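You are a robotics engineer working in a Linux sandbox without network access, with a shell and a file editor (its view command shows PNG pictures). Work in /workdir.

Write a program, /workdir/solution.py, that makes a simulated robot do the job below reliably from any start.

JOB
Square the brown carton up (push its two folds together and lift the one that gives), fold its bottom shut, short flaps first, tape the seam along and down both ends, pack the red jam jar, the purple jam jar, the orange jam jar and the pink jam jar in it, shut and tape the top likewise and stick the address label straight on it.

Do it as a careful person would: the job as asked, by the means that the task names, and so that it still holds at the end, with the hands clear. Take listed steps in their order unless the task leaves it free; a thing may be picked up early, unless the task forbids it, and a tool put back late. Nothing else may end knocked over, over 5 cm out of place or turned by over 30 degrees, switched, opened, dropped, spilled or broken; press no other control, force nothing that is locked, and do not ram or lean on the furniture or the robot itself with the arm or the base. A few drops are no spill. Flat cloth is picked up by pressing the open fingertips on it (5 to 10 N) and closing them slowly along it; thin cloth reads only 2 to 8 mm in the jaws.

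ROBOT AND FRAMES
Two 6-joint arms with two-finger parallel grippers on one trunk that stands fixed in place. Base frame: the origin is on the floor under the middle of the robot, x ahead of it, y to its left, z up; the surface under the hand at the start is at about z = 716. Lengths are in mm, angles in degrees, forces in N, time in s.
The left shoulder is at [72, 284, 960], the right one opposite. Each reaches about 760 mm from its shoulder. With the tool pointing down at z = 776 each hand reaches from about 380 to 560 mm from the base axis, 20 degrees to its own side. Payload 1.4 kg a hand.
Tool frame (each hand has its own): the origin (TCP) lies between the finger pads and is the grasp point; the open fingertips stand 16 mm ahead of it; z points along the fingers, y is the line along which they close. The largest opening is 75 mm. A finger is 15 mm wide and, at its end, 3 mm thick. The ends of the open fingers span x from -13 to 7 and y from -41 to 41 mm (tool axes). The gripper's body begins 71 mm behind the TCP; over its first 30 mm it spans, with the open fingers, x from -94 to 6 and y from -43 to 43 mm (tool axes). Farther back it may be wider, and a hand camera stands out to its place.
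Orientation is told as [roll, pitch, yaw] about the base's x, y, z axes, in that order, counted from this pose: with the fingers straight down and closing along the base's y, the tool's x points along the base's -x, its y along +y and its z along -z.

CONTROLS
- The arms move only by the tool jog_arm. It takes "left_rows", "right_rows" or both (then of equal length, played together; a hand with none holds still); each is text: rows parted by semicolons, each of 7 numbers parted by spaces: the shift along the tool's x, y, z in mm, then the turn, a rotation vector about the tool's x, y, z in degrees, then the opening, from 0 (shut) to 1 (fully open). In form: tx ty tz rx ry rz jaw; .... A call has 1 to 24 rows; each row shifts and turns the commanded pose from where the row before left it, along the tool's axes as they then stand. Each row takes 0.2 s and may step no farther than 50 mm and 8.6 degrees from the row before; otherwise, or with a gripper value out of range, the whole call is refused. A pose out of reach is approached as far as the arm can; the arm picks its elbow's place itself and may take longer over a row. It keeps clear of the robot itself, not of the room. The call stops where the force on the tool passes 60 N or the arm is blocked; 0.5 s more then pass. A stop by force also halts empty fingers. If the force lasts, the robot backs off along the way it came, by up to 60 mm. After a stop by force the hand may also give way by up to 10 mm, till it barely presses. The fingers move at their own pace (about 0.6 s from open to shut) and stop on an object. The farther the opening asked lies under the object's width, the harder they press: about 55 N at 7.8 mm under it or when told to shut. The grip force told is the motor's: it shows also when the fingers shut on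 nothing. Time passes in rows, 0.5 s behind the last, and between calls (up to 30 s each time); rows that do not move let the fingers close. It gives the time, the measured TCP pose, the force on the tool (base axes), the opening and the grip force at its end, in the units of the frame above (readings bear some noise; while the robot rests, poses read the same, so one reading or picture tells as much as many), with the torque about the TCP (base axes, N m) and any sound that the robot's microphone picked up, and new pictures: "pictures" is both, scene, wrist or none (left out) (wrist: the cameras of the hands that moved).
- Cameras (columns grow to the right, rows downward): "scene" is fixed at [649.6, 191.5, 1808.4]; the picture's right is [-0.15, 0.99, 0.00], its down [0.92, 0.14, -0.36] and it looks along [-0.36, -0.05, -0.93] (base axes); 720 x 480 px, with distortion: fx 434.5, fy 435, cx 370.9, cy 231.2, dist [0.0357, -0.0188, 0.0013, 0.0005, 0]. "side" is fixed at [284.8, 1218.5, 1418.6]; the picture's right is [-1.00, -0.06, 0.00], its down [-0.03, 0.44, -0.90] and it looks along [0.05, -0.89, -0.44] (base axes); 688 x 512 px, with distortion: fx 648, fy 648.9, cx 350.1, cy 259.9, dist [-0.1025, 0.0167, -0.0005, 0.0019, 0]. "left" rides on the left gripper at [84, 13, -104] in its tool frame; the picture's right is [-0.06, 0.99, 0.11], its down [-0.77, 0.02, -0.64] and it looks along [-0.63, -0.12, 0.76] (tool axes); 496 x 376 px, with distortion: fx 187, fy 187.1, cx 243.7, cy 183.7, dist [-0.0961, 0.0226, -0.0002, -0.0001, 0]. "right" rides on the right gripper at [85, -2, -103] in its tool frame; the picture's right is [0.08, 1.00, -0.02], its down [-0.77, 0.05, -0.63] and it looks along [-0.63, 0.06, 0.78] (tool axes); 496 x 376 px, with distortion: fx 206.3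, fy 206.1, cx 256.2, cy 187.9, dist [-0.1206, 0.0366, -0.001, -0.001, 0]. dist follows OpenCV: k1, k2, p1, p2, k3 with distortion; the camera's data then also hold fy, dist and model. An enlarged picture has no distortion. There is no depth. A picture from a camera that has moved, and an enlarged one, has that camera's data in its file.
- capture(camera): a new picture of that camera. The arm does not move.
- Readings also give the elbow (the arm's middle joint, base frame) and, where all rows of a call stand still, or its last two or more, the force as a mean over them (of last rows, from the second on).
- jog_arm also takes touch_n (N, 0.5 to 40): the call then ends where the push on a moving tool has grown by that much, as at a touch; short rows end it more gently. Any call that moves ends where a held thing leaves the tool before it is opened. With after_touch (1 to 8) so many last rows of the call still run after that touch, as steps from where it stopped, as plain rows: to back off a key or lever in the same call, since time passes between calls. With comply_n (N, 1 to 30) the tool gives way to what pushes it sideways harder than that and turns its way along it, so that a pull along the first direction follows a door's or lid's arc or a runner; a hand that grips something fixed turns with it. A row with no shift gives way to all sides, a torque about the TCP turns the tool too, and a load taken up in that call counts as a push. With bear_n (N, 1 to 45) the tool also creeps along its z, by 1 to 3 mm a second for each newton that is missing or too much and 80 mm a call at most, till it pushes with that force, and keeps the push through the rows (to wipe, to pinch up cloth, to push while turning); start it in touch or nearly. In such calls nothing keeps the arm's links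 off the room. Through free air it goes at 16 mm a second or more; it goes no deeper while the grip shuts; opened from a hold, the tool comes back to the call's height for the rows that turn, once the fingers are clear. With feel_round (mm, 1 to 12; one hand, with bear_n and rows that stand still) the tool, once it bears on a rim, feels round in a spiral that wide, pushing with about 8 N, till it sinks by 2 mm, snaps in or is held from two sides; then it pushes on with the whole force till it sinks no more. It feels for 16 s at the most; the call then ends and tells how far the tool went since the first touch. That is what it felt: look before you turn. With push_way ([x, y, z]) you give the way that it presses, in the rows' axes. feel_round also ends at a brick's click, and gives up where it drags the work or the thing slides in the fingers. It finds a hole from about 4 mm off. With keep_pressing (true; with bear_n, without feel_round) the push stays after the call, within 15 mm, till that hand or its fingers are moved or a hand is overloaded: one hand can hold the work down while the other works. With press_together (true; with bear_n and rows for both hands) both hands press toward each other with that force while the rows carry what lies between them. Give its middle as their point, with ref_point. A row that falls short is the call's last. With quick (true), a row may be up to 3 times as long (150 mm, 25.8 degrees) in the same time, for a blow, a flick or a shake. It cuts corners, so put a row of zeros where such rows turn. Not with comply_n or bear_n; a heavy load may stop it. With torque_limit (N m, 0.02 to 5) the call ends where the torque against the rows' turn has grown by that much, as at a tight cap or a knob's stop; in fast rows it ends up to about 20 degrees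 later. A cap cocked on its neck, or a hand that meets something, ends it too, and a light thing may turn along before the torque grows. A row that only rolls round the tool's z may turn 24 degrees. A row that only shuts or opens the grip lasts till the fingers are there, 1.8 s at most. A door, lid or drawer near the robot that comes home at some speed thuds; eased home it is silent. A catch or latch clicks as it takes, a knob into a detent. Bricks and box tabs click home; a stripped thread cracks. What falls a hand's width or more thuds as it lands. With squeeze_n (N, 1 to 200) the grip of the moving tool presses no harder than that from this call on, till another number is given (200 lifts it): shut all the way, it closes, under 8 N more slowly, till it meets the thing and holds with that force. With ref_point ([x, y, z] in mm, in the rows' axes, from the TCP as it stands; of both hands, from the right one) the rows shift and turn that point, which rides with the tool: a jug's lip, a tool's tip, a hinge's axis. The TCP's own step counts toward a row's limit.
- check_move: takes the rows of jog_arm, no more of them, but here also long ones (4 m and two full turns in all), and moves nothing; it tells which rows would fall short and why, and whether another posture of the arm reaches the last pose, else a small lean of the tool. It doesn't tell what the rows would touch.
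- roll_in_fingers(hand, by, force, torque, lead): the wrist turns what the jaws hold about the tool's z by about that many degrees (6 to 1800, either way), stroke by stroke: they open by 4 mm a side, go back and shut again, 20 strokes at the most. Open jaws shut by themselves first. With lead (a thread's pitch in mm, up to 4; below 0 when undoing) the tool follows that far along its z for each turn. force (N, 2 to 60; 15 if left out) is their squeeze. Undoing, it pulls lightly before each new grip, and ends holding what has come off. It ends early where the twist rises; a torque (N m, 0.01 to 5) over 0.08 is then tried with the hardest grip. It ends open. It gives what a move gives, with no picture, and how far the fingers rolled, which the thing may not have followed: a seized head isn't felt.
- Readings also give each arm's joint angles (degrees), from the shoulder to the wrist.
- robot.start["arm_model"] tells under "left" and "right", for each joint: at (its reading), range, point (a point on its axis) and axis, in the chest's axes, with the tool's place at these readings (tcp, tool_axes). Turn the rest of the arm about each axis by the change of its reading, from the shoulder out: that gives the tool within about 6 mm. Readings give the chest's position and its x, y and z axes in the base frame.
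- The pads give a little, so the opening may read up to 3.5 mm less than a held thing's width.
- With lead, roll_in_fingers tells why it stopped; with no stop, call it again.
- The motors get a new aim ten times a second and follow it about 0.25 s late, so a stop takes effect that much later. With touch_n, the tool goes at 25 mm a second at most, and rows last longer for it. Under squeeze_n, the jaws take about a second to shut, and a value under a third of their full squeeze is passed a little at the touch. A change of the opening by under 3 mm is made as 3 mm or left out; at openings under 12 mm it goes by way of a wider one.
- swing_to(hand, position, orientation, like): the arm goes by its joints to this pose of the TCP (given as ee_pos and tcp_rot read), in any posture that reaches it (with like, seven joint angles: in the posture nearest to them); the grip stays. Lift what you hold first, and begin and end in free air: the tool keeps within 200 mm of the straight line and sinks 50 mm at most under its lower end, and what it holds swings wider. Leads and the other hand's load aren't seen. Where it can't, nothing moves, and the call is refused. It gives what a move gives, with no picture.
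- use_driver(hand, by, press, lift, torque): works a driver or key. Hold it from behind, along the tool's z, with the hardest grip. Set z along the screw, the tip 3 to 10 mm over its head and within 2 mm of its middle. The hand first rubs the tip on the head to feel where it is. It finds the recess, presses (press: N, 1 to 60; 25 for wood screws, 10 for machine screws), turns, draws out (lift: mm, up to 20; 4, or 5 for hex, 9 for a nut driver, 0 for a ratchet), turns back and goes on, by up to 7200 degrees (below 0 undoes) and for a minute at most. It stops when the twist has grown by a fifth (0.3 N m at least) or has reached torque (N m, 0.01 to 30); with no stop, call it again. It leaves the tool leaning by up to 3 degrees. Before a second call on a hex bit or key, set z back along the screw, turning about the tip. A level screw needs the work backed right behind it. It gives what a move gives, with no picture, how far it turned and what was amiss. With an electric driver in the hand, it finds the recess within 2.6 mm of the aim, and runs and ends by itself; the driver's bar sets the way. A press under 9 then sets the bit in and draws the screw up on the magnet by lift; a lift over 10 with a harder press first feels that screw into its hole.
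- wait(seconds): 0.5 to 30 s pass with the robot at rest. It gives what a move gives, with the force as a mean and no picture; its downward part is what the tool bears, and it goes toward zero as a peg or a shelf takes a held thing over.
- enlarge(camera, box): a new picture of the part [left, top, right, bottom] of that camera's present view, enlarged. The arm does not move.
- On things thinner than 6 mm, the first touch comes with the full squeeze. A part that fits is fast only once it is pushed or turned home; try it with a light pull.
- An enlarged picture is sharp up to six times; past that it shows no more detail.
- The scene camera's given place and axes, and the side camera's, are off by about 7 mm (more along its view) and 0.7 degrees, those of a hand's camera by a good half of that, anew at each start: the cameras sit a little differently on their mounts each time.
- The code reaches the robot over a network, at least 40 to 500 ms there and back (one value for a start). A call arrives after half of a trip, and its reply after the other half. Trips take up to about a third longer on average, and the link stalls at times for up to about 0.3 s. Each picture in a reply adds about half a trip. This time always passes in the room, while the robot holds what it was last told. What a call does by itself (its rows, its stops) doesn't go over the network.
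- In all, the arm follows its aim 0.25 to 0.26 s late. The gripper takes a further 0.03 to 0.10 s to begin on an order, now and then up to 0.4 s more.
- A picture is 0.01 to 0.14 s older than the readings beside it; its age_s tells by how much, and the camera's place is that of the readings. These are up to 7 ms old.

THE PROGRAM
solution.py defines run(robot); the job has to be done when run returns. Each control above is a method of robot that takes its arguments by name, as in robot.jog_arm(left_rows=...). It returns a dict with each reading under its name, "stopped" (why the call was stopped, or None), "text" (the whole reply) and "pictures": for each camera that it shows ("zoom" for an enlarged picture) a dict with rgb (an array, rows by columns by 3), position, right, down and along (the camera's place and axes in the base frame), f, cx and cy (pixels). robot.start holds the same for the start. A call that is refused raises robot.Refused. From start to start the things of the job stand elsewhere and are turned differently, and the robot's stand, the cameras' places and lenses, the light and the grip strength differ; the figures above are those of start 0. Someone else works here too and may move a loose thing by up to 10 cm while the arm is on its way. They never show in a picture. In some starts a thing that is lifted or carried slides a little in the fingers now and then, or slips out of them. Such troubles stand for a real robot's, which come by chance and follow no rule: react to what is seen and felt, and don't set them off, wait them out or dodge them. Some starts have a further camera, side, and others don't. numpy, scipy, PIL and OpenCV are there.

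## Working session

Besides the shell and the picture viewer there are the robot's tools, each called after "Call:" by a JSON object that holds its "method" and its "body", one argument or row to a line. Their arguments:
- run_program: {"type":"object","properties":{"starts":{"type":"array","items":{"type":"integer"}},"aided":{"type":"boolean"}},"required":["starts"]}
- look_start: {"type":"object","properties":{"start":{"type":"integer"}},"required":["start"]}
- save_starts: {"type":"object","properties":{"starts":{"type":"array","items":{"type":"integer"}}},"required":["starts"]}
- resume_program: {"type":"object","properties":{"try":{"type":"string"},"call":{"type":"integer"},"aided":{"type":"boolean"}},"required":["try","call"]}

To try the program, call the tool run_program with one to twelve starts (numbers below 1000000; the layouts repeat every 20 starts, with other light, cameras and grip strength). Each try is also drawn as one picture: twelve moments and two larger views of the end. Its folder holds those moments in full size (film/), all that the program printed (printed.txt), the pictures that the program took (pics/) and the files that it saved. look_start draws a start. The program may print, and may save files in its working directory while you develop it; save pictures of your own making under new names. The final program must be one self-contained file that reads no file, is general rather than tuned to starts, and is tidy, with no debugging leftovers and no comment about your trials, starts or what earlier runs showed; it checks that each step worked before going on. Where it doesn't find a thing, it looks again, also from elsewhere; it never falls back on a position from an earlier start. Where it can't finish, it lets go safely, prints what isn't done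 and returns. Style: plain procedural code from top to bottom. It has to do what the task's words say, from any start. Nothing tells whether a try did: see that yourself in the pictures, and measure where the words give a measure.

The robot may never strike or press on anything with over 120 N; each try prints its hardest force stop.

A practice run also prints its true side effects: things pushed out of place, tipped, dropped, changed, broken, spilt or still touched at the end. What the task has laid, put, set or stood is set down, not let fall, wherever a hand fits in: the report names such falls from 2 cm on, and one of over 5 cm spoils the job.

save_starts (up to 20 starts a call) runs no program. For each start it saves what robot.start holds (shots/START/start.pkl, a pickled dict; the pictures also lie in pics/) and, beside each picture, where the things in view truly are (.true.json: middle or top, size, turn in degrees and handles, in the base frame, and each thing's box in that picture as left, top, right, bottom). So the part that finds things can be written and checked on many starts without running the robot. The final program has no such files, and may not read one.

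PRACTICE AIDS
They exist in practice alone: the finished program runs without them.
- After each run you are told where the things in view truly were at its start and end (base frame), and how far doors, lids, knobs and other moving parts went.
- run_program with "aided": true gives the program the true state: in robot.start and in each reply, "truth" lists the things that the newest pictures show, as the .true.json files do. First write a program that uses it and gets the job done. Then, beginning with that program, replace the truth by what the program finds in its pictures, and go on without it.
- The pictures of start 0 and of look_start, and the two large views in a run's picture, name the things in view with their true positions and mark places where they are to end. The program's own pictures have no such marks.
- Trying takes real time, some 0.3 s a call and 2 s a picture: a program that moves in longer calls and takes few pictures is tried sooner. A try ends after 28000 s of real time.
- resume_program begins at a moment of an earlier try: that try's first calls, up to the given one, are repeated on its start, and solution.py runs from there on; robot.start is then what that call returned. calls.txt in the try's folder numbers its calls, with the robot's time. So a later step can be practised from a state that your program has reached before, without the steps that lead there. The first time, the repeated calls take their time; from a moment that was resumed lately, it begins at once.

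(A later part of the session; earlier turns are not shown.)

```bash
cd /workdir && ls && wc -l src/* && cat src/a_arm.py src/b_motion.py
```

```text
__pycache__
dev
mk
out
pics
runs
shots
solution.py
src
start0
v
   202 src/a_arm.py
   317 src/b_motion.py
   424 src/c_vision.py
   154 src/d_survey.py
   140 src/e_plan.py
   161 src/f_square.py
   329 src/g_fold.py
   191 src/h_tape.py
   102 src/i_pack.py
   109 src/j_label.py
    93 src/k_job.py
  2222 total
"""Squares up a carton, tapes its bottom, packs four jam jars, tapes its top and sticks the label on."""
import itertools
import math
import re

import cv2
import numpy as np
from scipy.optimize import least_squares
from scipy.spatial.transform import Rotation

HANDS = ("left", "right")
X, Y, UP = np.eye(3)
S = {}      # what is known of the robot and the work


class Trouble(Exception):
    """A step that could not be done."""


# ---------------------------------------------------------------- geometry

def vec(*parts):
    return np.array(parts, float)


def norm(v):
    return np.linalg.norm(v, axis=-1)


def unit(v):
    return v / np.maximum(norm(v), 1e-9)[..., None]


def sin(angle):
    return np.sin(np.radians(angle))


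def cos(angle):
    return np.cos(np.radians(angle))


def atan(y, x):
    return np.degrees(np.arctan2(y, x))


def wrap(angle, period=360.0):
    return (angle + period / 2) % period - period / 2


def rotvec(R):
    return np.degrees(cv2.Rodrigues(R)[0].ravel())


def from_rotvec(v):
    return cv2.Rodrigues(np.radians(v))[0]


def turn(axis, angle):
    return from_rotvec(unit(axis) * angle)


def about(k, angles):
    """Rotations about the k-th axis, one for each angle."""
    R = np.zeros(np.shape(angles) + (3, 3))
    i, j, c, s = (k + 1) % 3, (k + 2) % 3, cos(angles), sin(angles)
    R[..., k, k], R[..., i, i], R[..., j, j], R[..., j, i], R[..., i, j] = 1, c, c, s, -s
    return R


def axes(z, x):
    """Tool axes with the fingers along z and the tool's x nearest to the given way."""
    z = unit(z)
    x = unit(x - z * (x @ z))
    return np.column_stack([x, np.cross(z, x), z])


def lean(way, angle, x):
    """Tool axes with the fingers turned by an angle from straight down toward a level way."""
    return axes(unit(way) * sin(angle) - UP * cos(angle), x)


def box_gap(spheres, middle, A, half):
    """The least distance from balls (x, y, z, radius) to a box."""
    d = np.abs((spheres[..., :3] - middle) @ A) - half
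    return (norm(np.maximum(d, 0)) + np.minimum(d.max(axis=-1), 0) - spheres[..., 3]).min(axis=-1)


def balls_gap(one, other):
    one, other = one[..., :, None, :], other[..., None, :, :]
    return (norm(one[..., :3] - other[..., :3]) - one[..., 3] - other[..., 3]).min(axis=(-1, -2))


# ---------------------------------------------------------------- the arms

DOWN_POSE = np.diag([-1.0, 1.0, -1.0])
BASE = {"left": vec(60, 300, 960), "right": vec(60, -300, 960)}
LOWEST, HIGHEST = vec(-140, -88, 16, -88, 2, -118), vec(140, 118, 175, 88, 178, 118)
SPRINGS = vec(80, 80, 80, 10, 10, 10)       # N m for a radian that a joint gives
FINGERTIP = vec(0, 0, 16)
BEAM = (vec(30, 0, 862), vec(140, 410, 32))
EMPTY = (np.zeros((0, 4)), 0 * UP, FINGERTIP)       # a hand's load: its balls, the force that bears it, and where
HAND_BALLS = np.array([(0, 0, 4, 10), (-10, 0, -20, 18), (-16, 0, -46, 23), (-48, 0, -44, 22), (-78, 0, -56, 22),
                       (-12, 26, -75, 19), (-12, -26, -75, 19), (-76, 26, -75, 19), (-76, -26, -75, 19),
                       (-44, 0, -105, 32), (-44, 0, -140, 31), (-44, 0, -172, 31),
                       (25, 0, -118, 10), (55, 0, -118, 10), (91, 0, -116, 22)], float)
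WRIST_BALLS = np.array([(68, 0, -4, 32), (67, 0, 20, 32), (27, 0, 60, 32), (0, 0, 74, 46)], float)
FOREARM_BALLS = np.array([(10, 0, 35, 38), (10, 0, 70, 33), (0, 0, 125, 39), (0, 40, 195, 40), (0, -40, 195, 40), (-48, 26, 233, 47), (-48, -26, 233, 47)], float)
ARM, LIMB = slice(19, 34), slice(34)        # which balls cover an arm without and with its hand


def other(hand):
    return HANDS[hand == "left"]


def joints(hand, p, R):
    """Joint angles for a tool pose; out of reach, the elbow is told beyond its limit."""
    origin, tilt = S["base"][hand]
    w = (p - 166.3 * R[..., 2] - 44 * R[..., 0] - origin) @ tilt
    swivel = atan(w[..., 1], w[..., 0])
    A = about(2, -swivel) @ tilt.T @ R
    pitch = atan(-A[..., 0, 2], -A[..., 2, 2])
    side = np.degrees(np.arcsin(np.clip(A[..., 1, 2], -1, 1)))
    B = DOWN_POSE @ about(0, -side) @ about(1, -pitch) @ A
    r, h = np.hypot(w[..., 0], w[..., 1]) - 20 + 74 * sin(pitch), w[..., 2] + 74 * cos(pitch)
    d = np.hypot(r, h)
    bend = np.degrees(np.arccos(np.clip((d * d - 264 ** 2 - 252.24 ** 2) / (2 * 264 * 252.24), -1, 1)))
    shoulder = atan(r, h) - atan(252.24 * sin(bend), 264 + 252.24 * cos(bend))
    elbow = bend + 13.76 - np.maximum(d - 516.24, 0) / 4
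    return np.stack([swivel, shoulder, elbow, 180 + pitch - shoulder - elbow, 90 - side, atan(B[..., 1, 0], B[..., 0, 0])], axis=-1)


def links(hand, q):
    """The elbow, and the places and axes of the forearm's end, the wrist and the tool."""
    origin, tilt = S["base"][hand]
    swivel = tilt @ about(2, q[..., 0])
    elbow = origin + 20 * swivel[..., 0] + 264 * (swivel @ about(1, q[..., 1]))[..., 2]
    F = swivel @ about(1, q[..., 1] + q[..., 2] - 180)
    knuckle, A = elbow + F @ vec(60, 0, -245), F @ about(1, q[..., 3])
    wrist = knuckle - 74 * A[..., 2]
    R = A @ about(0, 90 - q[..., 4]) @ DOWN_POSE @ about(2, q[..., 5])
    return elbow, (knuckle, F), (wrist, A), (wrist + 166.3 * R[..., 2] + 44 * R[..., 0], R)


def forward(hand, q):
    return links(hand, q)[3]


def margin(q):
    """Degrees left to the nearest joint limit."""
    return np.minimum(q - LOWEST, HIGHEST - q).min(axis=-1)


def carried(origin, A, local):
    """Balls (x, y, z, radius) given in a frame, told in the room's axes."""
    middles = origin[..., None, :] + local[:, :3] @ np.swapaxes(A, -1, -2)
    return np.concatenate([middles, np.broadcast_to(local[:, 3:], middles.shape[:-1] + (1,))], axis=-1)


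def balls(hand, q, jaw=0.0):
    """Balls that cover a hand, its arm, and what it holds."""
    elbow, forearm, wrist, tool = links(hand, q)
    spread = vec(0, 37 * jaw, 0, 0)
    parts = [carried(*tool, np.vstack([HAND_BALLS[:4] + spread, HAND_BALLS[:4] - spread, HAND_BALLS[4:]])),
             carried(*wrist, WRIST_BALLS), carried(*forearm, FOREARM_BALLS)]
    parts += [carried(elbow + t * (BASE[hand] - elbow), np.eye(3), vec(0, 0, 0, 44)[None]) for t in (0.2, 0.4, 0.6, 0.8)]
    return np.concatenate(parts + [carried(*tool, S["load"][hand][0])], axis=-2)


def jacobian(hand, q, at):
    """Metres for a radian that a point of the tool moves with each joint."""
    p, R = forward(hand, q[..., None, :] + 0.01 * np.eye(7, 6))
    point = p + R @ at
    return (point[..., :6, :] - point[..., 6:, :]) / 1000 / math.radians(0.01)


def give(hand, q, push, at):
    """By how much the soft joints give when a point of the tool pushes with a force."""
    return np.degrees(jacobian(hand, q, at) @ push / SPRINGS)


def misread(hand, q):
    """By how much the joints' true angles differ from the motors': an offset, and the play that the arm's weight takes up."""
    _, (knuckle, _), (wrist, A), (p, R) = links(hand, q)
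    palm = p + R @ vec(-36, 0, -100)
    levers = [(np.cross(UP, palm - hinge) * axis).sum(axis=-1) for hinge, axis in ((knuckle, A[..., 1]), (wrist, -A[..., 0]), (wrist, R[..., 2]))]
    return S["offsets"][hand] + 0.25 * np.tanh(np.stack(levers, axis=-1) / vec(10, 12, 6)) @ np.eye(6)[3:]


def rectified(hand, p, R):
    """A pose told by the robot, moved along with the arm's true base."""
    origin, tilt = S["base"][hand]
    return origin + tilt @ (p - BASE[hand]), tilt @ R


def motor_angles(hand):
    R = Rotation.from_euler("xyz", S["reading"][hand + "_tcp_rot"], degrees=True).as_matrix() @ DOWN_POSE
    return joints(hand, *rectified(hand, vec(*S["reading"][hand + "_ee_pos"]), R))


def posture(hand):
    q = motor_angles(hand)
    return q + misread(hand, q)


def pose(hand):
    return forward(hand, posture(hand))


def fingertip(hand, at=FINGERTIP):
    p, R = pose(hand)
    return p + R @ at


def opening(hand):
    return S["reading"][hand + "_finger_gap"]


def felt(hand, at=FINGERTIP):
    """The force with which a point of the tool pushes, from how far the joints give."""
    q = posture(hand)
    return np.linalg.lstsq(jacobian(hand, q, at) / SPRINGS[:, None], np.radians(S["aim"][hand][:6] - q), rcond=None)[0]


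# ---------------------------------------------------------------- moving

def strides(hand, track, step, degrees):
    """How many rows each piece of a track of joint angles needs."""
    p, R = forward(hand, track[:, :6])
    turned = np.degrees(np.arccos(np.clip(((R[1:] * R[:-1]).sum(axis=(1, 2)) - 1) / 2, -1, 1)))
    return np.maximum(norm(np.diff(p, axis=0)) / step, turned / degrees)


def between(track, places):
    return np.column_stack([np.interp(places, range(len(track)), column) for column in track.T])


def allowance(hand, q):
    """What to add to true joint angles to have the motors' aims."""
    return give(hand, q, *S["load"][hand][1:]) - misread(hand, q)


def in_rows(tracks):
    """Tracks cut into steps that fit a row, each with the motors' aims put before it."""
    full = {}
    for hand, track in tracks.items():
        track = np.vstack([S["aim"][hand], track])
        motors = np.clip(track[:, :6] + allowance(hand, track[:, :6]), LOWEST, HIGHEST)
        full[hand] = np.column_stack([np.vstack([S["sent"][hand], motors[1:]]), track])
    counts = np.ceil(np.max([strides(hand, track, 48, 8.3) for hand, track in full.items()], axis=0) + 1e-6)
    places = np.concatenate([i + np.arange(1, n + 1) / n for i, n in enumerate(counts)])
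    check_tracks(full)  #DEV
    return {hand: between(track, places) for hand, track in full.items()}


def play(robot, tracks, or_less=False):
    """Plays tracks of true joint angles and openings. It goes on past a few rows that fall only a little short."""
    shortfall = 0.0
    while min(map(len, tracks.values())):
        tracks = in_rows(tracks)
        done, stop, missed = send(robot, {hand: np.array_split(track, math.ceil(len(track) / 24))[0] for hand, track in tracks.items()})
        shortfall += missed
        if shortfall > 40 and not or_less:
            raise Trouble(stop)
        if shortfall > 40:
            return
        tracks = {hand: track[done:, 6:] for hand, track in tracks.items()}


def send(robot, tracks):
    """Makes one call and keeps count of where the motors were sent. Tells how many rows ran, what stopped them, and how badly."""
    rows = {}
    for hand, track in tracks.items():
        p, R = forward(hand, np.vstack([S["sent"][hand], track[:, :6]]))
        steps = [(*(p[i + 1] - p[i]) @ R[i], *rotvec(R[i].T @ R[i + 1]), jaw) for i, jaw in enumerate(track[:, 12])]
        rows[hand + "_rows"] = ";".join(" ".join("%.4f" % number for number in step) for step in steps)
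    S["reading"] = reply = robot.jog_arm(**rows)
    S["heard"] += re.findall(r"\w+", reply.get("heard") or "")
    short = {hand: reply[key] for hand in HANDS for key in reply if key.startswith(hand + " hand out of reach")}
    stop, missed = reply["stopped"] or " ".join(short.values()), math.inf if reply["stopped"] else 4.0 * len(short)
    row = re.search(r"row (\d+)", stop)
    for hand, track in tracks.items():
        track = track[:max(int(row.group(1)), 1)] if row else track
        (a, b), (A, B) = forward(hand, np.vstack([S["sent"][hand], track[:, :6]])[-2:])
        S["sent"][hand], S["aim"][hand] = np.split(track[-1], [6])
        missing = re.search(r"short by ([\d.]+) mm and ([\d.]+)", short.get(hand, ""))
        if missing:
            length, angle = map(float, missing.groups())
            S["sent"][hand] = joints(hand, b + unit(a - b) * length, B @ turn(rotvec(B.T @ A), angle))
            missed += length + angle
        if "measured one" in stop:
            S["sent"][hand] = motor_angles(hand)
        if missing or reply["stopped"]:
            S["unsure"].add(hand)
            take_aim(hand, track[-1, 12])
    after_call(reply)  #DEV
    return len(track), stop, missed


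def take_aim(hand, jaw):
    """Goes on from where the motors were last sent."""
    S["aim"][hand] = np.r_[S["sent"][hand] - allowance(hand, S["sent"][hand]), jaw]


def renew_aim(robot, hand):
    """Tells an arm in free air its whole pose, since after a stop the count of its steps is no longer exact."""
    (origin, tilt), (p, R) = S["base"][hand], forward(hand, S["sent"][hand])
    orientation = Rotation.from_matrix(tilt.T @ R @ DOWN_POSE).as_euler("xyz", degrees=True)
    try:
        S["reading"] = robot.swing_to(hand=hand, position=(BASE[hand] + (p - origin) @ tilt).tolist(), orientation=orientation.tolist(),
                                      like=S["reading"][hand + "_joint angles"])
        S["unsure"].discard(hand)
    except robot.Refused as refusal:
        print("The %s arm keeps its count for now: %s" % (hand, refusal))


def named(left, right):
    return {hand: part for hand, part in zip(HANDS, (left, right)) if part is not None}


def off_beam(hand, q, jaw):
    return box_gap(balls(hand, np.array([q, q + allowance(hand, q)]), jaw or 0.0), *beam(hand)).min(axis=0) / 2 - 1


def arms_gap(postures):
    """The room between the arms as their control reckons it; it lets the hands themselves come close."""
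    one, two = (balls(hand, q + allowance(hand, q), jaw) - (*S["base"][hand][0] - BASE[hand], 0) for hand, q, jaw in postures)
    return np.minimum(balls_gap(one[..., ARM, :], two[..., LIMB, :]), balls_gap(one[..., LIMB, :], two[..., ARM, :]))


def leaned_off(R, wanted):
    """Tool axes near R at which nothing that is wanted is below zero."""
    nudges = np.array([about(k, angle) for k, angle in ((0, 0.1), (1, 0.1), (2, 0.1), (2, 0))])
    for _ in range(40):
        lack = (np.minimum(wanted(nudges @ R), 0) ** 2).sum(axis=1)
        if lack[3] < 0.5:
            break
        R = turn(lack[3] - lack[:3], 1.0) @ R
    leaned(DEV["hand"], _)  #DEV
    return R


def state_of(hand, way, beside=None):
    """Joint angles and opening for a waypoint (position, axes, opening); an opening of None stays as it is.
    The tool leans about its fingertips where it has to, to keep off the beam and off the other arm in a given state."""
    jaw = S["aim"][hand][6] if way[2] is None else way[2]

    def solved(R):
        return np.clip(joints(hand, way[0] + (way[1] - R) @ FINGERTIP, R), LOWEST - 4, HIGHEST + 4)

    def wanted(R):
        q = solved(R)
        if beside is None or hand in S["taken"]:
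            return off_beam(hand, q, jaw)[:, None]
        return np.column_stack([off_beam(hand, q, jaw), arms_gap([(hand, q, jaw), (other(hand), beside[:6], beside[6])]) / 2 - 7])

    DEV["hand"] = hand  #DEV
    return np.r_[solved(leaned_off(way[1], wanted)), jaw]


def move(robot, left=None, right=None, step=15.0, degrees=6.0, or_less=False):
    """Moves the hands together along straight lines through their waypoints."""
    ways = {hand: way if isinstance(way, list) else [way] for hand, way in named(left, right).items()}
    states, starts, tracks = dict(S["aim"]), dict(S["aim"]), {hand: [] for hand in ways}
    for i in range(max(map(len, ways.values()))):
        pairs = {}
        for hand, way in ways.items():
            p, R, jaw = way[min(i, len(way) - 1)]
            pairs[hand] = np.array([starts[hand], state_of(hand, (p, R, starts[hand][6] if jaw is None else jaw))])
            starts[hand] = pairs[hand][1]
        n = math.ceil(max(strides(hand, pair, step, degrees)[0] for hand, pair in pairs.items()) + 1e-6)
        for k, (hand, pair) in itertools.product(np.arange(1, n + 1) / n, pairs.items()):
            (a, b), (A, B) = forward(hand, pair[:, :6])
            states[hand] = state_of(hand, (a + (b - a) * k, A @ from_rotvec(rotvec(A.T @ B) * k), pair[1, 6]), states[other(hand)])
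            tracks[hand].append(states[hand])
    play(robot, tracks, or_less)


def grip(robot, left=None, right=None):
    play(robot, {hand: [np.r_[S["aim"][hand][:6], jaw]] for hand, jaw in named(left, right).items()})


def beam(hand):
    """A box round the robot's beam, both where it is and where an arm's control takes it to be."""
    shift = S["base"][hand][0] - BASE[hand] if hand else 0 * X
    return BEAM[0] + shift / 2, np.eye(3), BEAM[1] + np.abs(shift) / 2


def room(spheres, hand=None, but=()):
    """The distances from balls to the table, the robot's beam and each known thing."""
    boxes = [beam(hand)] + [box for name, parts in S["things"].items() if name not in but for box in parts]
    return np.array([(spheres[..., 2] - spheres[..., 3]).min(axis=-1) - S["table"]] + [box_gap(spheres, *box) for box in boxes])


def stays_clear(gaps, spheres, distance=22):
    """Whether a way keeps a good distance from everything, except near ends that lie closer."""
    gone = np.r_[0, np.cumsum(norm(np.diff(spheres[..., :3], axis=0)).max(axis=1))]
    asked = np.minimum(np.minimum(gaps[..., :1] + gone / 8, gaps[..., -1:] + (gone[-1] - gone) / 8) - 3, distance)
    return (gaps >= asked).all()


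def route(hand, start, goal, beside=None, distance=22):
    """Postures between which the arm can swing freely from start to goal, or None."""
    jaw = max(start[6], goal[6])

    def gaps(spheres):
        return room(spheres, hand) if beside is None else np.vstack([room(spheres, hand), balls_gap(spheres, beside) - 15])

    def free(a, b):
        spheres = balls(hand, np.linspace(a, b, 3 + int(np.abs(b - a).max() / 2))[:, :6], jaw)
        return stays_clear(gaps(spheres), spheres, distance)

    if free(start, goal):
        return np.array([start, goal])
    chance = np.random.default_rng(0)
    nodes = start + (goal - start) * chance.uniform(-0.3, 1.3, (500, 1)).clip(0, 1)
    nodes[:, :6] += chance.normal(size=(500, 6)) * chance.uniform(3, 35, (500, 1))
    p, R = forward(hand, np.array([start, goal])[:, :6])
    nodes[:8, :6] = np.vstack([joints(hand, p + UP * rise, R) for rise in (40, 80, 130, 200)])
    nodes[8:10, :6] = [(end[0], 10, 70, 60, 90, end[5]) for end in (start, goal)]
    kept = (margin(nodes[:, :6]) > 5) & (gaps(balls(hand, nodes[:, :6], jaw)).min(axis=0) > distance)
    nodes, plain = np.vstack([start, goal, nodes[kept][:200]]), 2 + kept[:10].sum()
    length = norm((nodes[:, None] - nodes)[..., :6] * vec(1.5, 1.5, 1.2, 1, 1, 0.7)) + 10
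    length[:plain, :plain] *= 0.6
    cost, paths, offers = {0: 0.0}, {0: [0]}, np.full(length.shape, np.inf)
    offers[0, 2:] = (length[0] + 1.5 * length[1])[2:]
    for _ in range(1200):
        i, j = np.unravel_index(offers.argmin(), offers.shape)
        if np.isinf(offers[i, j]):
            break
        offers[i, j] = np.inf
        if free(nodes[i], nodes[j]):
            cost[j], paths[j] = cost[i] + length[i, j], paths[i] + [j]
            if free(nodes[j], goal):
                return nodes[paths[j] + [1]]
            offers[j] = cost[j] + length[j] + 1.5 * length[1]
            offers[:, [1, *paths]] = np.inf
    return route(hand, start, goal, beside, distance - 12) if distance > 0 else None


def follow(robot, routes, step):
    """Plays routes of equal length at an even pace."""
    spent = np.r_[0, np.cumsum(np.max([strides(h, r, step, 7.5) for h, r in routes.items()], axis=0) + 1e-6)]
    places = np.interp(np.linspace(0, spent[-1], 1 + math.ceil(spent[-1]))[1:], spent, range(len(spent)))
    play(robot, {hand: between(track, places) for hand, track in routes.items()})
    for hand in S["unsure"] & set(routes):
        renew_aim(robot, hand)


def evenly(postures):
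    gone = np.r_[0, np.cumsum(norm(np.diff(postures, axis=0)) + 1e-6)]
    return between(postures, np.interp(np.linspace(0, gone[-1], 120), gone, range(len(gone))))


def swing(robot, left=None, right=None, step=42.0):
    """Takes the hands through free air to a waypoint each, round all known things and each other."""
    goals = {hand: state_of(hand, way) for hand, way in named(left, right).items()}
    if len(goals) == 2:
        routes = {hand: route(hand, S["aim"][hand], goal) for hand, goal in goals.items()}
        if all(found is not None for found in routes.values()):
            routes = {hand: evenly(found) for hand, found in routes.items()}
            spheres = [balls(hand, track[:, :6], track[:, 6].max()) for hand, track in routes.items()]
            if stays_clear(balls_gap(*spheres) - 15, np.concatenate(spheres, axis=1)):
                return follow(robot, routes, step)
    for order in (list(goals), list(goals)[::-1])[:len(goals)]:
        states, routes = dict(S["aim"]), {}
        for hand in order:
            still = states[other(hand)]
            routes[hand] = route(hand, states[hand], goals[hand], balls(other(hand), still[:6], still[6]))
            states[hand] = goals[hand]
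        if all(found is not None for found in routes.values()):
            for hand in order:
                follow(robot, {hand: evenly(routes[hand])}, step)
            return
    raise Trouble("no free way for the arm")


SPARE = vec(5, 5, 14, 6, 12, 4)


def slack(q):
    """For each joint, the degrees left to its limits beyond what is kept spare."""
    return np.minimum(q - LOWEST - SPARE, HIGHEST - q - SPARE.clip(0, 8))


def tip(hand, point, R, jaw=None, push=0 * UP, at=FINGERTIP):
    """A waypoint that puts a point of the hand at a place, pushing with a force. The tool leans off R if the reach or the beam needs it."""
    def postures(R):
        q = joints(hand, point - R @ at, R)
        return q, q + give(hand, q, push, at)

    def wanted(R):
        q, asked = postures(R)
        return np.column_stack([slack(q), margin(asked + allowance(hand, asked)) - 2, off_beam(hand, asked, jaw) - 2])

    DEV["hand"] = hand  #DEV
    return (*forward(hand, postures(leaned_off(R, wanted))[1]), jaw)


def outward(hand, point):
    """Tool axes that lean away from the arm's base, the more the farther off a point is."""
    way = (point - BASE[hand]) * (1, 1, 0)
    return lean(way, np.interp(norm(way), (400, 600), (0, 30)), -way)


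def aside(hand, jaw=None):
    """A waypoint beside the robot, out of the cameras' way."""
    return (*forward(hand, vec(80 if hand == "left" else -80, 0, 90, 65, 90, 0)), jaw)


def wake(robot):
    S.update(reading=robot.start, heard=[], things={}, table=718.0, aim={}, taken={}, unsure=set())
    S["base"] = {hand: (BASE[hand], np.eye(3)) for hand in HANDS}
    S["offsets"] = {hand: np.zeros(6) for hand in HANDS}
    S["mount"] = {camera: np.zeros(6) for camera in (*HANDS, "scene")}
    S["load"] = {hand: EMPTY for hand in HANDS}
    S["sent"] = {hand: motor_angles(hand) for hand in HANDS}
    S["tint"] = {}
    for hand in HANDS:
        take_aim(hand, min(opening(hand) / 75, 1.0))
```

```bash
cd /workdir && cat src/e_plan.py src/g_fold.py
```

```text
# ---------------------------------------------------------------- holds, and places that leave room for them

def hold(hand, point, R, jaw=0.0, push=0 * UP, at=FINGERTIP):
    """What a hand is to do, told in the axes of the thing that it works on."""
    return hand, point, R, jaw, push, at


def shifted(holds, by, back=0.0):
    """Holds moved aside and drawn back along the fingers, without their push."""
    return [hold(hand, point + by - back * R[:, 2], R, jaw, at=at) for hand, point, R, jaw, _, at in holds]


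def opposed(left, right, squeeze):
    """Two holds that also squeeze along the level line between them."""
    line = unit((right[1] - left[1]) * (1, 1, 0)) * squeeze
    return [(*one[:4], one[4] + side * line, one[5]) for one, side in ((left, 1), (right, -1))]


ROOM = (0 * X, np.eye(3))


def moved(frame, holds):
    """Holds on a thing, told in the axes in which its frame is."""
    origin, A = frame
    return [(hand, origin + A @ point, A @ R, jaw, A @ push, at) for hand, point, R, jaw, push, at in holds]


def waypoints(frame, holds):
    ways = {}
    for one in moved(frame, holds):
        ways.setdefault(one[0], []).append(tip(*one))
    return ways


def reach(robot, frame, holds, **options):
    """Swings the hands to a hold each."""
    swing(robot, **{hand: way[0] for hand, way in waypoints(frame, holds).items()}, **options)


def work(robot, frame, *stages, step=12.0, **options):
    """Moves the hands through their holds, stage by stage."""
    move(robot, **waypoints(frame, sum(stages, [])), step=step, **options)


def lag_of(frame, one):
    """How far a hand has yet to go to a hold."""
    return one[1] - (fingertip(one[0], one[5]) - frame[0]) @ frame[1]


def home_in(robot, frame, holds, touch=0 * X, step=8.0, **options):
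    """Moves a hand through holds and on, till it has made up its lag behind the last one.
    Gives the frame, moved to where the hand met the thing in the direction of a touch."""
    hand, point, R, jaw, push, at = holds[-1]
    work(robot, frame, holds, step=step, **options)
    lead = 0 * X
    for _ in range(4):
        lag = lag_of(frame, holds[-1])
        met = touch * (lag @ touch)
        log("   lag", fm(lag))  #DEV
        if norm(lag) > 45:
            break
        if norm(lag - met) < 6:
            return frame[0] - frame[1] @ met, frame[1]
        lead = lead + 0.8 * (lag - met)
        work(robot, frame, [hold(hand, point + lead, R, jaw, push, at)], step=step)
    if norm(lag - met) > 15:
        raise Trouble("the hand is held back")
    return frame[0] - frame[1] @ met, frame[1]


def approach(robot, frame, holds, locate):
    """Brings the hands near a thing and looks again from there, till it has stayed where it was. Gives its frame."""
    for _ in range(4):
        reach(robot, frame, holds)
        before, frame = frame, locate(robot)
        if norm(frame[0] - before[0]) < 10 and norm(rotvec(before[1].T @ frame[1])) < 6:
            reach(robot, frame, holds)
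            return frame
    raise Trouble("the thing does not stay in its place")


def take_up(frame, holds, spheres, weight=0.0, middle=FINGERTIP):
    """Notes what a hand has taken with a hold: its balls and middle in the tool's axes, and where it can be put back."""
    hand = holds[0][0]
    S["load"][hand], S["taken"][hand] = (spheres, weight * UP, middle), moved(frame, holds)


def let_loose(hand):
    S["load"][hand] = EMPTY
    S["taken"].pop(hand, None)


def sweep(first, last, step=8):
    return np.linspace(first, last, 2 + int(abs(last - first) / step))


def grid(*ranges):
    return np.stack(np.meshgrid(*ranges, indexing="ij"), axis=-1).reshape(-1, len(ranges)).astype(float)


def placed(places, local):
    """Balls given in a thing's own axes, for each x, y and yaw of it on the table."""
    return carried(places * (1, 1, 0) + UP * S["table"], about(2, places[..., 2]), local)


def best_place(places, bulk, stages, but=(), cost=0.0):
    """The place of a thing that leaves most room round its bulk and for the hands at the stages of a step, and that room.
    Degrees to a joint's limit count like millimetres."""
    A, spheres = about(2, places[:, 2]), placed(places, bulk)

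    def postures(hand, point, R, jaw, push, at):
        q = joints(hand, places * (1, 1, 0) + UP * S["table"] + A @ (point - R @ at), A @ R)
        return hand, q, q + give(hand, q, push * UP, at), jaw

    stages = [[postures(*one) for one in stage] for stage in stages]
    least = np.vstack([room(spheres, None, but)[1:], (on_map(S["on table"], spheres) + 6 * bulk[:, 2]).min(axis=1),
                       *[slack(q).min(axis=1) + 20 for stage in stages for _, _, q, _ in stage]]).min(axis=0).clip(None, 30)
    checked = np.zeros(len(places), bool)
    while not checked[best := (least - cost).argmax()]:
        some = np.argsort(np.where(checked, np.inf, cost - least))[:60]
        checked[some] = True
        for stage in stages:
            arms, asked = [balls(hand, q[some], jaw) for hand, q, _, jaw in stage], [(hand, q[some], jaw) for hand, _, q, jaw in stage]
            gaps = [room(arm, None, but)[2:] for arm in arms] + [box_gap(balls(*one), *beam(one[0])) + 15 for one in asked]
            gaps += [balls_gap(*arms) + 14, arms_gap(asked)] if len(arms) == 2 else []
            least[some] = np.vstack([least[some], *gaps]).min(axis=0)
    return places[best], least[best]


def ease(holds, but=("carton",)):
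    """The least room that holds, told in the room's axes, leave the hands."""
    arms = [(hand, joints(hand, point - R @ at, R), jaw) for hand, point, R, jaw, _, at in holds]
    return min(min(slack(q).min() + 20, room(balls(hand, q, jaw), hand, but)[1:].min() + 10) for hand, q, jaw in arms)


def easiest(options, stages_of, enough=25):
    """The first option whose stages leave the hands enough room, or else most."""
    return max(options, key=lambda option: min(ease(sum(stages_of(option), [])), enough))


# ---------------------------------------------------------------- standing the carton up

# A standing carton's frame lies at its middle, with x along the seam, away from the robot. The flaps that are up count as the top ones.
ON_FLAPS, ON_BOTTOM, HALF_BULK = HALF_HIGH + FLAP, HALF_HIGH + CARD, vec(104, 79, 125)


def resting(middle, turned, skew, below, above):
    """The numbers of a carton with its middle at a place."""
    numbers = np.r_[0, 0, 0, turned, skew, np.full(4, below), above]
    numbers[PLACE] = middle - carton_slabs(numbers)[0][:4].mean(axis=0)
    return numbers


def carton_frame():
    return carton_slabs(S["carton"])[0][:4].mean(axis=0), about(2, S["carton"][YAW])


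def see_standing(robot, cameras=HANDS, free=None, others=()):
    taped = S["carton"][BOTTOM][0] > 45
    doubt = np.r_[20, 20, 1.0 * taped, 10, 1.5 * taped, 0, 1 if taped else 12, np.zeros(4), np.full(4, 4)]
    see_carton(robot, doubt, cameras, cameras if free is None else free, others)
    return carton_frame()


def watch_carton(robot, hands=HANDS):
    swing(robot, **{hand: watching(hand, carton_frame()[0]) for hand in hands})


def flap_pinch(hand, end, slant, jaw, askew=0.0, skew=90.0):
    """A hand's fingers astride the upright short flap at the far (1) or the near (-1) end, slanting in from the hand's side."""
    side, A = (1 if hand == "left" else -1), about(2, 90 - skew)
    point = end * HALF_LONG * X + side * 15 * A[:, 1] + 102 * UP
    return [hold(hand, point, A @ about(1, askew) @ lean(-side * Y, slant, side * Y), jaw, at=0 * X)]


def pinch_flap(robot, hand):
    grip(robot, **{hand: 0.0})
    if opening(hand) < 1.0:
        raise Trouble("the flap was missed")


SLANTS = (52, 60, 44, 68, 36)


def uprighting(hand):
    """The frames through which the carton goes from lying to standing, told by the short wall that a hand holds."""
    wall, W, _ = (part[3 if hand == "left" else 1] for part in carton_slabs(S["carton"]))
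    B = np.column_stack([W[:, 2], -W[:, 0], -W[:, 1]])
    goal, E = lying(S["spot"] - (0, 0, 10), ON_FLAPS)
    frames = [(wall + HALF_LONG * B[:, 0], B)]
    for part in np.linspace(0, 1, 13):
        A = from_rotvec(rotvec(E @ B.T) * part) @ B
        middle = wall + (goal - HALF_LONG * E[:, 0] - wall) * part + HALF_LONG * A[:, 0]
        middle[2] = S["table"] + np.interp(part, (0, 0.5, 1), (8, 25, 16)) + np.abs(A[2]) @ HALF_BULK
        frames.append((middle, A))
    return frames + [(middle - 14 * UP, A)]


def stand_up(robot):
    """Takes the squared carton by a bottom flap and stands it on its top flaps."""
    def merit(option):
        hand, slant, askew = option
        holds = [moved(frame, flap_pinch(hand, -1, slant, 0.8, askew))[0] for frame in uprighting(hand)[::2]]
        return min(ease(holds), 20) - askew / 3

    hand, slant, askew = max([(hand, slant, askew) for hand in HANDS[::-1] for slant in SLANTS for askew in range(0, 30, 5)], key=merit)
    log("pinch", hand, slant, askew, round(merit((hand, slant, askew)) + askew / 3))  #DEV
    around, pinch = (flap_pinch(hand, -1, slant, jaw, askew) for jaw in (0.8, 0.0))
    swing(robot, **{other(hand): aside(other(hand))})
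    approach(robot, uprighting(hand)[0], shifted(around, 0, 70), lambda robot: see_lying(robot) and uprighting(hand)[0])
    frames = uprighting(hand)
    work(robot, frames[0], shifted(around, 0, 70), around)
    pinch_flap(robot, hand)
    peek(robot, "pinched")  #DEV
    work(robot, ROOM, *[moved(frame, pinch) for frame in frames[1:]], step=15)
    peek(robot, "stood")  #DEV
    grip(robot, **{hand: 0.8})
    work(robot, frames[-1], shifted(around, 30 * UP, 45))
    side = 1 if hand == "left" else -1
    note_carton(resting(lying(S["spot"], ON_FLAPS)[0], (S["spot"][2] - 10 - 12 * side, 90, 0), 90 - 12 * side, 0, -15 * vec(1 + side, 0, 1 - side, 0)))


def wall_clamp(x, z, squeeze, out=0.0, bearing=0.0):
    """Fingertips on both long walls, between which the carton can swing."""
    return opposed(hold("left", vec(x, 78.5 + out, z), lean(vec(0.3, -1, 0), 48, -X), 0.0, UP * bearing),
                   hold("right", vec(x, -78.5 - out, z), lean(vec(0.3, 1, 0), 48, -X), 0.0, UP * bearing), squeeze)


def move_by_flaps(robot, goal):
    """Takes the open carton by both short flaps, squares it and stands it at a goal."""
    frame, skew = carton_frame(), S["carton"][SKEW]
    grasps = [(hand, end, easiest(SLANTS, lambda slant: [moved(at, flap_pinch(hand, end, slant, 0.8, 0, skew)) for at in (frame, goal)]))
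              for hand, end in zip(HANDS, (1, -1))]

    def pinches(jaw, skew):
        return sum((flap_pinch(*grasp, jaw, 0, skew) for grasp in grasps), [])

    frame = approach(robot, frame, shifted(pinches(0.8, skew), 35 * UP, 45), see_standing)
    work(robot, frame, pinches(0.8, skew))
    grip(robot, 0.0, 0.0)
    peek(robot, "both")  #DEV
    work(robot, ROOM, moved(frame, shifted(pinches(0.0, skew), 10 * UP)), moved(goal, shifted(pinches(0.0, 90 - 0.8 * (skew - 90)), 10 * UP)),
         moved(goal, shifted(pinches(0.0, 90), 10 * UP) + pinches(0.0, 90)), degrees=4)
    peek(robot, "trued")  #DEV
    grip(robot, 0.6, 0.6)
    work(robot, goal, shifted(pinches(0.6, 90), 35 * UP, 45))


def move_by_walls(robot, goal):
    reach(robot, carton_frame(), wall_clamp(0, 30, 0, 40))
    work(robot, carton_frame(), wall_clamp(0, 10, 0, 15), wall_clamp(0, 10, 0), wall_clamp(0, 10, 4))
    work(robot, goal, wall_clamp(0, 10, 4), wall_clamp(0, 10, 0), wall_clamp(0, 30, 0, 40))


def set_right(robot):
    """Stands the carton square on the spot where it is worked on."""
    for _ in range(4):
        watch_carton(robot)
        middle, upright = see_standing(robot)[0], flap(NEAR) < 10
        goal = lying(S["spot"], middle[2] - S["table"])
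        off = max(norm(middle - goal[0]) / 16, abs(S["carton"][YAW] - S["spot"][2]) / 5, upright * abs(S["carton"][SKEW] - 90) / 3)
        if off < (1 if upright else 1.5):
            return
        (move_by_flaps if upright else move_by_walls)(robot, goal)
        note_carton(resting(goal[0], (S["spot"][2], 90, 0), 90, S["carton"][BOTTOM][0], S["carton"][TOP]))
    raise Trouble("the carton does not stand square")


# ---------------------------------------------------------------- folding

LEFT, FAR, RIGHT, NEAR = range(4)
SHORT_HINGE = 44.4
ELASTIC = 14.0      # degrees that a flap folds before its crease yields


def flap_push(hand, hinge, out, angle, radius, R, force, jaw=0.0, at=FINGERTIP):
    """A finger on the outside of a flap that is folded in by an angle."""
    along, normal = UP * cos(angle) - out * sin(angle), out * cos(angle) + UP * sin(angle)
    return hold(hand, hinge + along * radius + normal * 3 + UP * 2 * sin(angle), R, jaw, -force * normal, at)


def pushing(one, push):
    return (*one[:4], push, one[5])


def bearing_down(one):
    """A hold whose push also bears down a little, so that the carton neither tips nor slides."""
    return pushing(one, one[4] - 0.3 * norm(one[4][:2]) * UP)


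def far_pinch(jaw, force=0.0):
    return hold("left", vec(HALF_LONG, 10, SHORT_HINGE + 58), lean(-Y, 28, Y), jaw, -UP * force)


def near_folder(angle, force, radius=66):
    return flap_push("right", vec(-HALF_LONG, -14, SHORT_HINGE), -X, angle, radius, lean(vec(1, 0.4, 0), 35, -Y), force)


def far_folder(angle, force, radius=66):
    """The open left hand with one finger on the far short flap."""
    return bearing_down(flap_push("left", vec(HALF_LONG, 10, SHORT_HINGE), X, angle, radius, lean(-Y, 28, Y), force, 1.0, vec(0, 40, 16)))


def both_holder(force):
    """The open left hand with a finger on each short flap."""
    return hold("left", vec(0, 10, SHORT_HINGE + 2), lean(-Y, 28, Y), 1.0, -UP * force)


def right_bender(angle, jaw, force=0.0):
    """The right hand's fingers astride the near end of the right long flap, turning with it."""
    A = about(0, -angle)
    return [hold("right", vec(-77, -HALF_SHORT, HALF_HIGH) + 54 * A[:, 2], A @ lean(X, 60, -X), jaw, -UP * force, 0 * X)]


def right_folder(angle, force, radius=50, x=0.0):
    way = vec(0.3, 1, 0)
    return bearing_down(flap_push("right", vec(x, -HALF_SHORT, HALF_HIGH), -Y, angle, radius, lean(way, 39, way), force))


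def left_folder(angle, force):
    return flap_push("left", vec(0, HALF_SHORT, HALF_HIGH), Y, angle, np.interp(angle, (-30, 10, 35, 90), (57, 64, 64, 56)), lean(-Y, 37, -X), force)


def seam_holder(force, angle=90.0):
    """The right hand's fingers over the edge of the right long flap; when it is shut, they lie across the seam."""
    return [right_folder(angle, force, 87, 30)]


def side_holder(force):
    return [right_folder(90, force, 27)]


def sprung(angles):
    """Where flaps come to rest after they have been folded to some angles."""
    return np.minimum(angles, np.maximum(0.7 * (angles - ELASTIC), 0))


def flap(which):
    return S["carton"][TOP][which]


def note_flap(which, angle):
    S["carton"][TOP][which] = angle
    S["creased"] = np.maximum(S["creased"], S["carton"][TOP])
    note_carton(S["carton"])


def is_shut(robot):
    """Whether the flaps, all folded by now, stay down without the hands."""
    note_flap(slice(4), 90)
    watch_carton(robot)
    see_standing(robot, others=[np.r_[S["carton"][:TOP.start], sprung(90), 90, sprung(90), 90]])
    return S["carton"][TOP].min() > 75


def fold(robot, frame, anchor, folder, which, goal, force):
    """Folds a flap to an angle while the other hand holds the carton, pushing harder or softer as the flap lags or leads."""
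    def pair(angle):
        pusher = folder(angle, np.interp(angle, (rest, yielding), (0, force)))
        return opposed(anchor, pushing(pusher, pusher[4] * UP), max(pusher[4] @ inward, 0))

    upright, shut, rest, yielding = folder(0, 0)[1], folder(90, 0)[1], flap(which), max(flap(which), 0) / 0.7 + ELASTIC
    inward, hinge = unit((shut - upright) * (1, 1, 0)), vec(*upright[:2], shut[2])
    angles = [rest] + [angle for angle in (24, 58) if yielding < angle < goal - 15] + [goal]
    for first, last in zip(angles, angles[1:]):
        way = sweep(first, last, 4)
        for _ in range(4):
            work(robot, frame, *map(pair, way))
            finger = upright - lag_of(frame, folder(0, 0)) + lag_of(frame, anchor) * (1, 1, 0) - hinge
            lag = last - atan(finger @ inward, finger[2])
            tell_fold(robot, frame, pair(last)[::-1], last, force, lag)  #DEV
            force, way = np.clip(force + lag * (0.08 + 0.12 * sin(last) ** 2), 2, 10), [last]
            if lag < 9:
                break
        if not -22 < lag < 16:
            raise Trouble("the flap does not fold")
        note_flap(which, last - lag)


def crease_near_flap(robot):
    """Holds the carton by the far short flap, folds the near one and lets both go."""
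    ready = [far_pinch(0.7)] + shifted([near_folder(flap(NEAR), 0)], -30 * X)
    frame = approach(robot, carton_frame(), shifted(ready, 55 * UP), see_standing)
    work(robot, frame, ready)
    pinch_flap(robot, "left")
    fold(robot, frame, far_pinch(0.0, 6), near_folder, NEAR, 92, 5)
    work(robot, frame, [near_folder(80, 1), near_folder(65, 0)], shifted([near_folder(55, 0)], vec(-6, 0, 8)), [far_pinch(0.0)], step=8)
    grip(robot, 1.0)
    note_flap(NEAR, sprung(flap(NEAR)))


def fold_short_flaps(robot):
    """Holds the carton by the near short flap and folds the far one. The open left hand is left holding both down."""
    ready = shifted([far_folder(flap(FAR), 0)], 10 * X) + shifted([near_folder(60, 0, 28)], vec(-6, 0, 8))
    if flap(NEAR) < 40:
        crease_near_flap(robot)
    else:
        approach(robot, carton_frame(), shifted(ready, 70 * UP), see_standing)
    frame, radius = carton_frame(), 62
    work(robot, frame, ready, [near_folder(65, 0, 28), near_folder(75, 3, 28), near_folder(90, 6, 28)], step=8)
    peek(robot, "near")  #DEV
    note_flap(NEAR, 90)
    fold(robot, frame, near_folder(90, 6, 28), far_folder, FAR, 90, 4.5)
    for _ in range(4):
        frame = see_standing(robot, ())
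        log("off", round(lag_of(frame, both_holder(0))[0]))  #DEV
        if abs(lag_of(frame, both_holder(0))[0]) < 6.5:
            break
        work(robot, frame, [far_folder(angle, 0) for angle in (80, 60, 45)], [far_folder(angle, max(angle - 55, 0) / 10, radius) for angle in sweep(45, 90)])
        radius -= lag_of(frame, both_holder(0))[0]
    else:
        raise Trouble("the fingers do not come down on both short flaps")
    work(robot, frame, [both_holder(4), both_holder(6), near_folder(90, 2, 28), near_folder(90, 0, 28)], shifted([near_folder(90, 0, 28)], vec(-45, 0, 110)))
    peek(robot, "short")  #DEV


def bend_long_flap(robot, frame):
    """Breaks the right long flap's stiff crease by turning it between the fingers, which does not shove the carton."""
    reach(robot, frame, shifted(right_bender(flap(RIGHT), 0.6), 0, 60))
    work(robot, frame, right_bender(flap(RIGHT), 0.6))
    pinch_flap(robot, "right")
    work(robot, frame, *[right_bender(angle, 0.0, 5) for angle in sweep(flap(RIGHT), 46)], right_bender(26, 0.0), degrees=4)
    grip(robot, right=0.5)
    work(robot, frame, shifted(right_bender(26, 0.5), 0, 60))
    note_flap(RIGHT, sprung(46))
    peek(robot, "bent")  #DEV


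def trap_short_flaps(robot):
    """Folds the right long flap over the short ones while the left hand draws out from under it."""
    frame = see_standing(robot, ("right",))
    if flap(RIGHT) < 16:
        bend_long_flap(robot, frame)
    reach(robot, frame, shifted([right_folder(flap(RIGHT), 0)], vec(0, -30, 30)))
    work(robot, frame, shifted([right_folder(flap(RIGHT), 0)], -15 * Y))
    holding = shifted([both_holder(0)], -lag_of(frame, both_holder(0)) * X)
    fold(robot, frame, pushing(*holding, -6.5 * UP), right_folder, RIGHT, 66, 6)
    work(robot, frame, shifted(holding, vec(0, 22, 54)), shifted(holding, vec(0, 60, 120)), shifted([left_folder(flap(LEFT), 0)], vec(0, 30, 60)),
         [pushing(right_folder(angle, 0), -force * UP) for angle, force in ((68, 8), (76, 9), (90, 10))], step=15)
    peek(robot, "out")  #DEV


def fold_flaps(robot):
    """Folds the short flaps, and the long ones over them. The right hand is left holding the seam shut."""
    if flap(RIGHT) < 40:
        fold_short_flaps(robot)
        trap_short_flaps(robot)
    else:
        approach(robot, carton_frame(), shifted([left_folder(flap(LEFT), 0), right_folder(45, 0)], 25 * UP, 45), see_standing)
        work(robot, carton_frame(), [pushing(right_folder(angle, 0), (45 - angle) / 4.5 * UP) for angle in sweep(45, 90)])
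    frame = carton_frame()
    log("flat", fm(lag_of(frame, right_folder(90, 0))))  #DEV
    if abs(lag_of(frame, right_folder(90, 0))[2]) > 12:
        raise Trouble("the long flap has slipped from the finger")
    note_flap(RIGHT, 90)
    work(robot, frame, shifted([left_folder(flap(LEFT), 0)], 25 * Y), [right_folder(90, 14)])
    fold(robot, frame, right_folder(90, 14), left_folder, LEFT, 88, 6.5 if abs(flap(LEFT)) < 20 else 5)
    work(robot, frame, [left_folder(90, 11), right_folder(90, 9)])
    note_flap(slice(4), 90)
    robot.wait(seconds=6)
    frame = see_standing(robot, ())
    work(robot, frame, *[shifted([right_folder(angle, 0)], UP * (90 - angle) / 3) for angle in (75, 60, 45)], shifted(seam_holder(0, 45), 8 * UP),
         *[seam_holder((angle - 50) / 8, angle) for angle in sweep(50, 90)], seam_holder(16))
    if max(abs(lag_of(frame, one)[2]) for one in seam_holder(0) + [left_folder(90, 0)]) > 12:
        raise Trouble("the long flaps do not lie flat")
    work(robot, frame, [left_folder(90, 0)], shifted([left_folder(90, 0)], vec(0, 60, 70)), step=15)
    peek(robot, "held", ("scene", "left"))  #DEV
```

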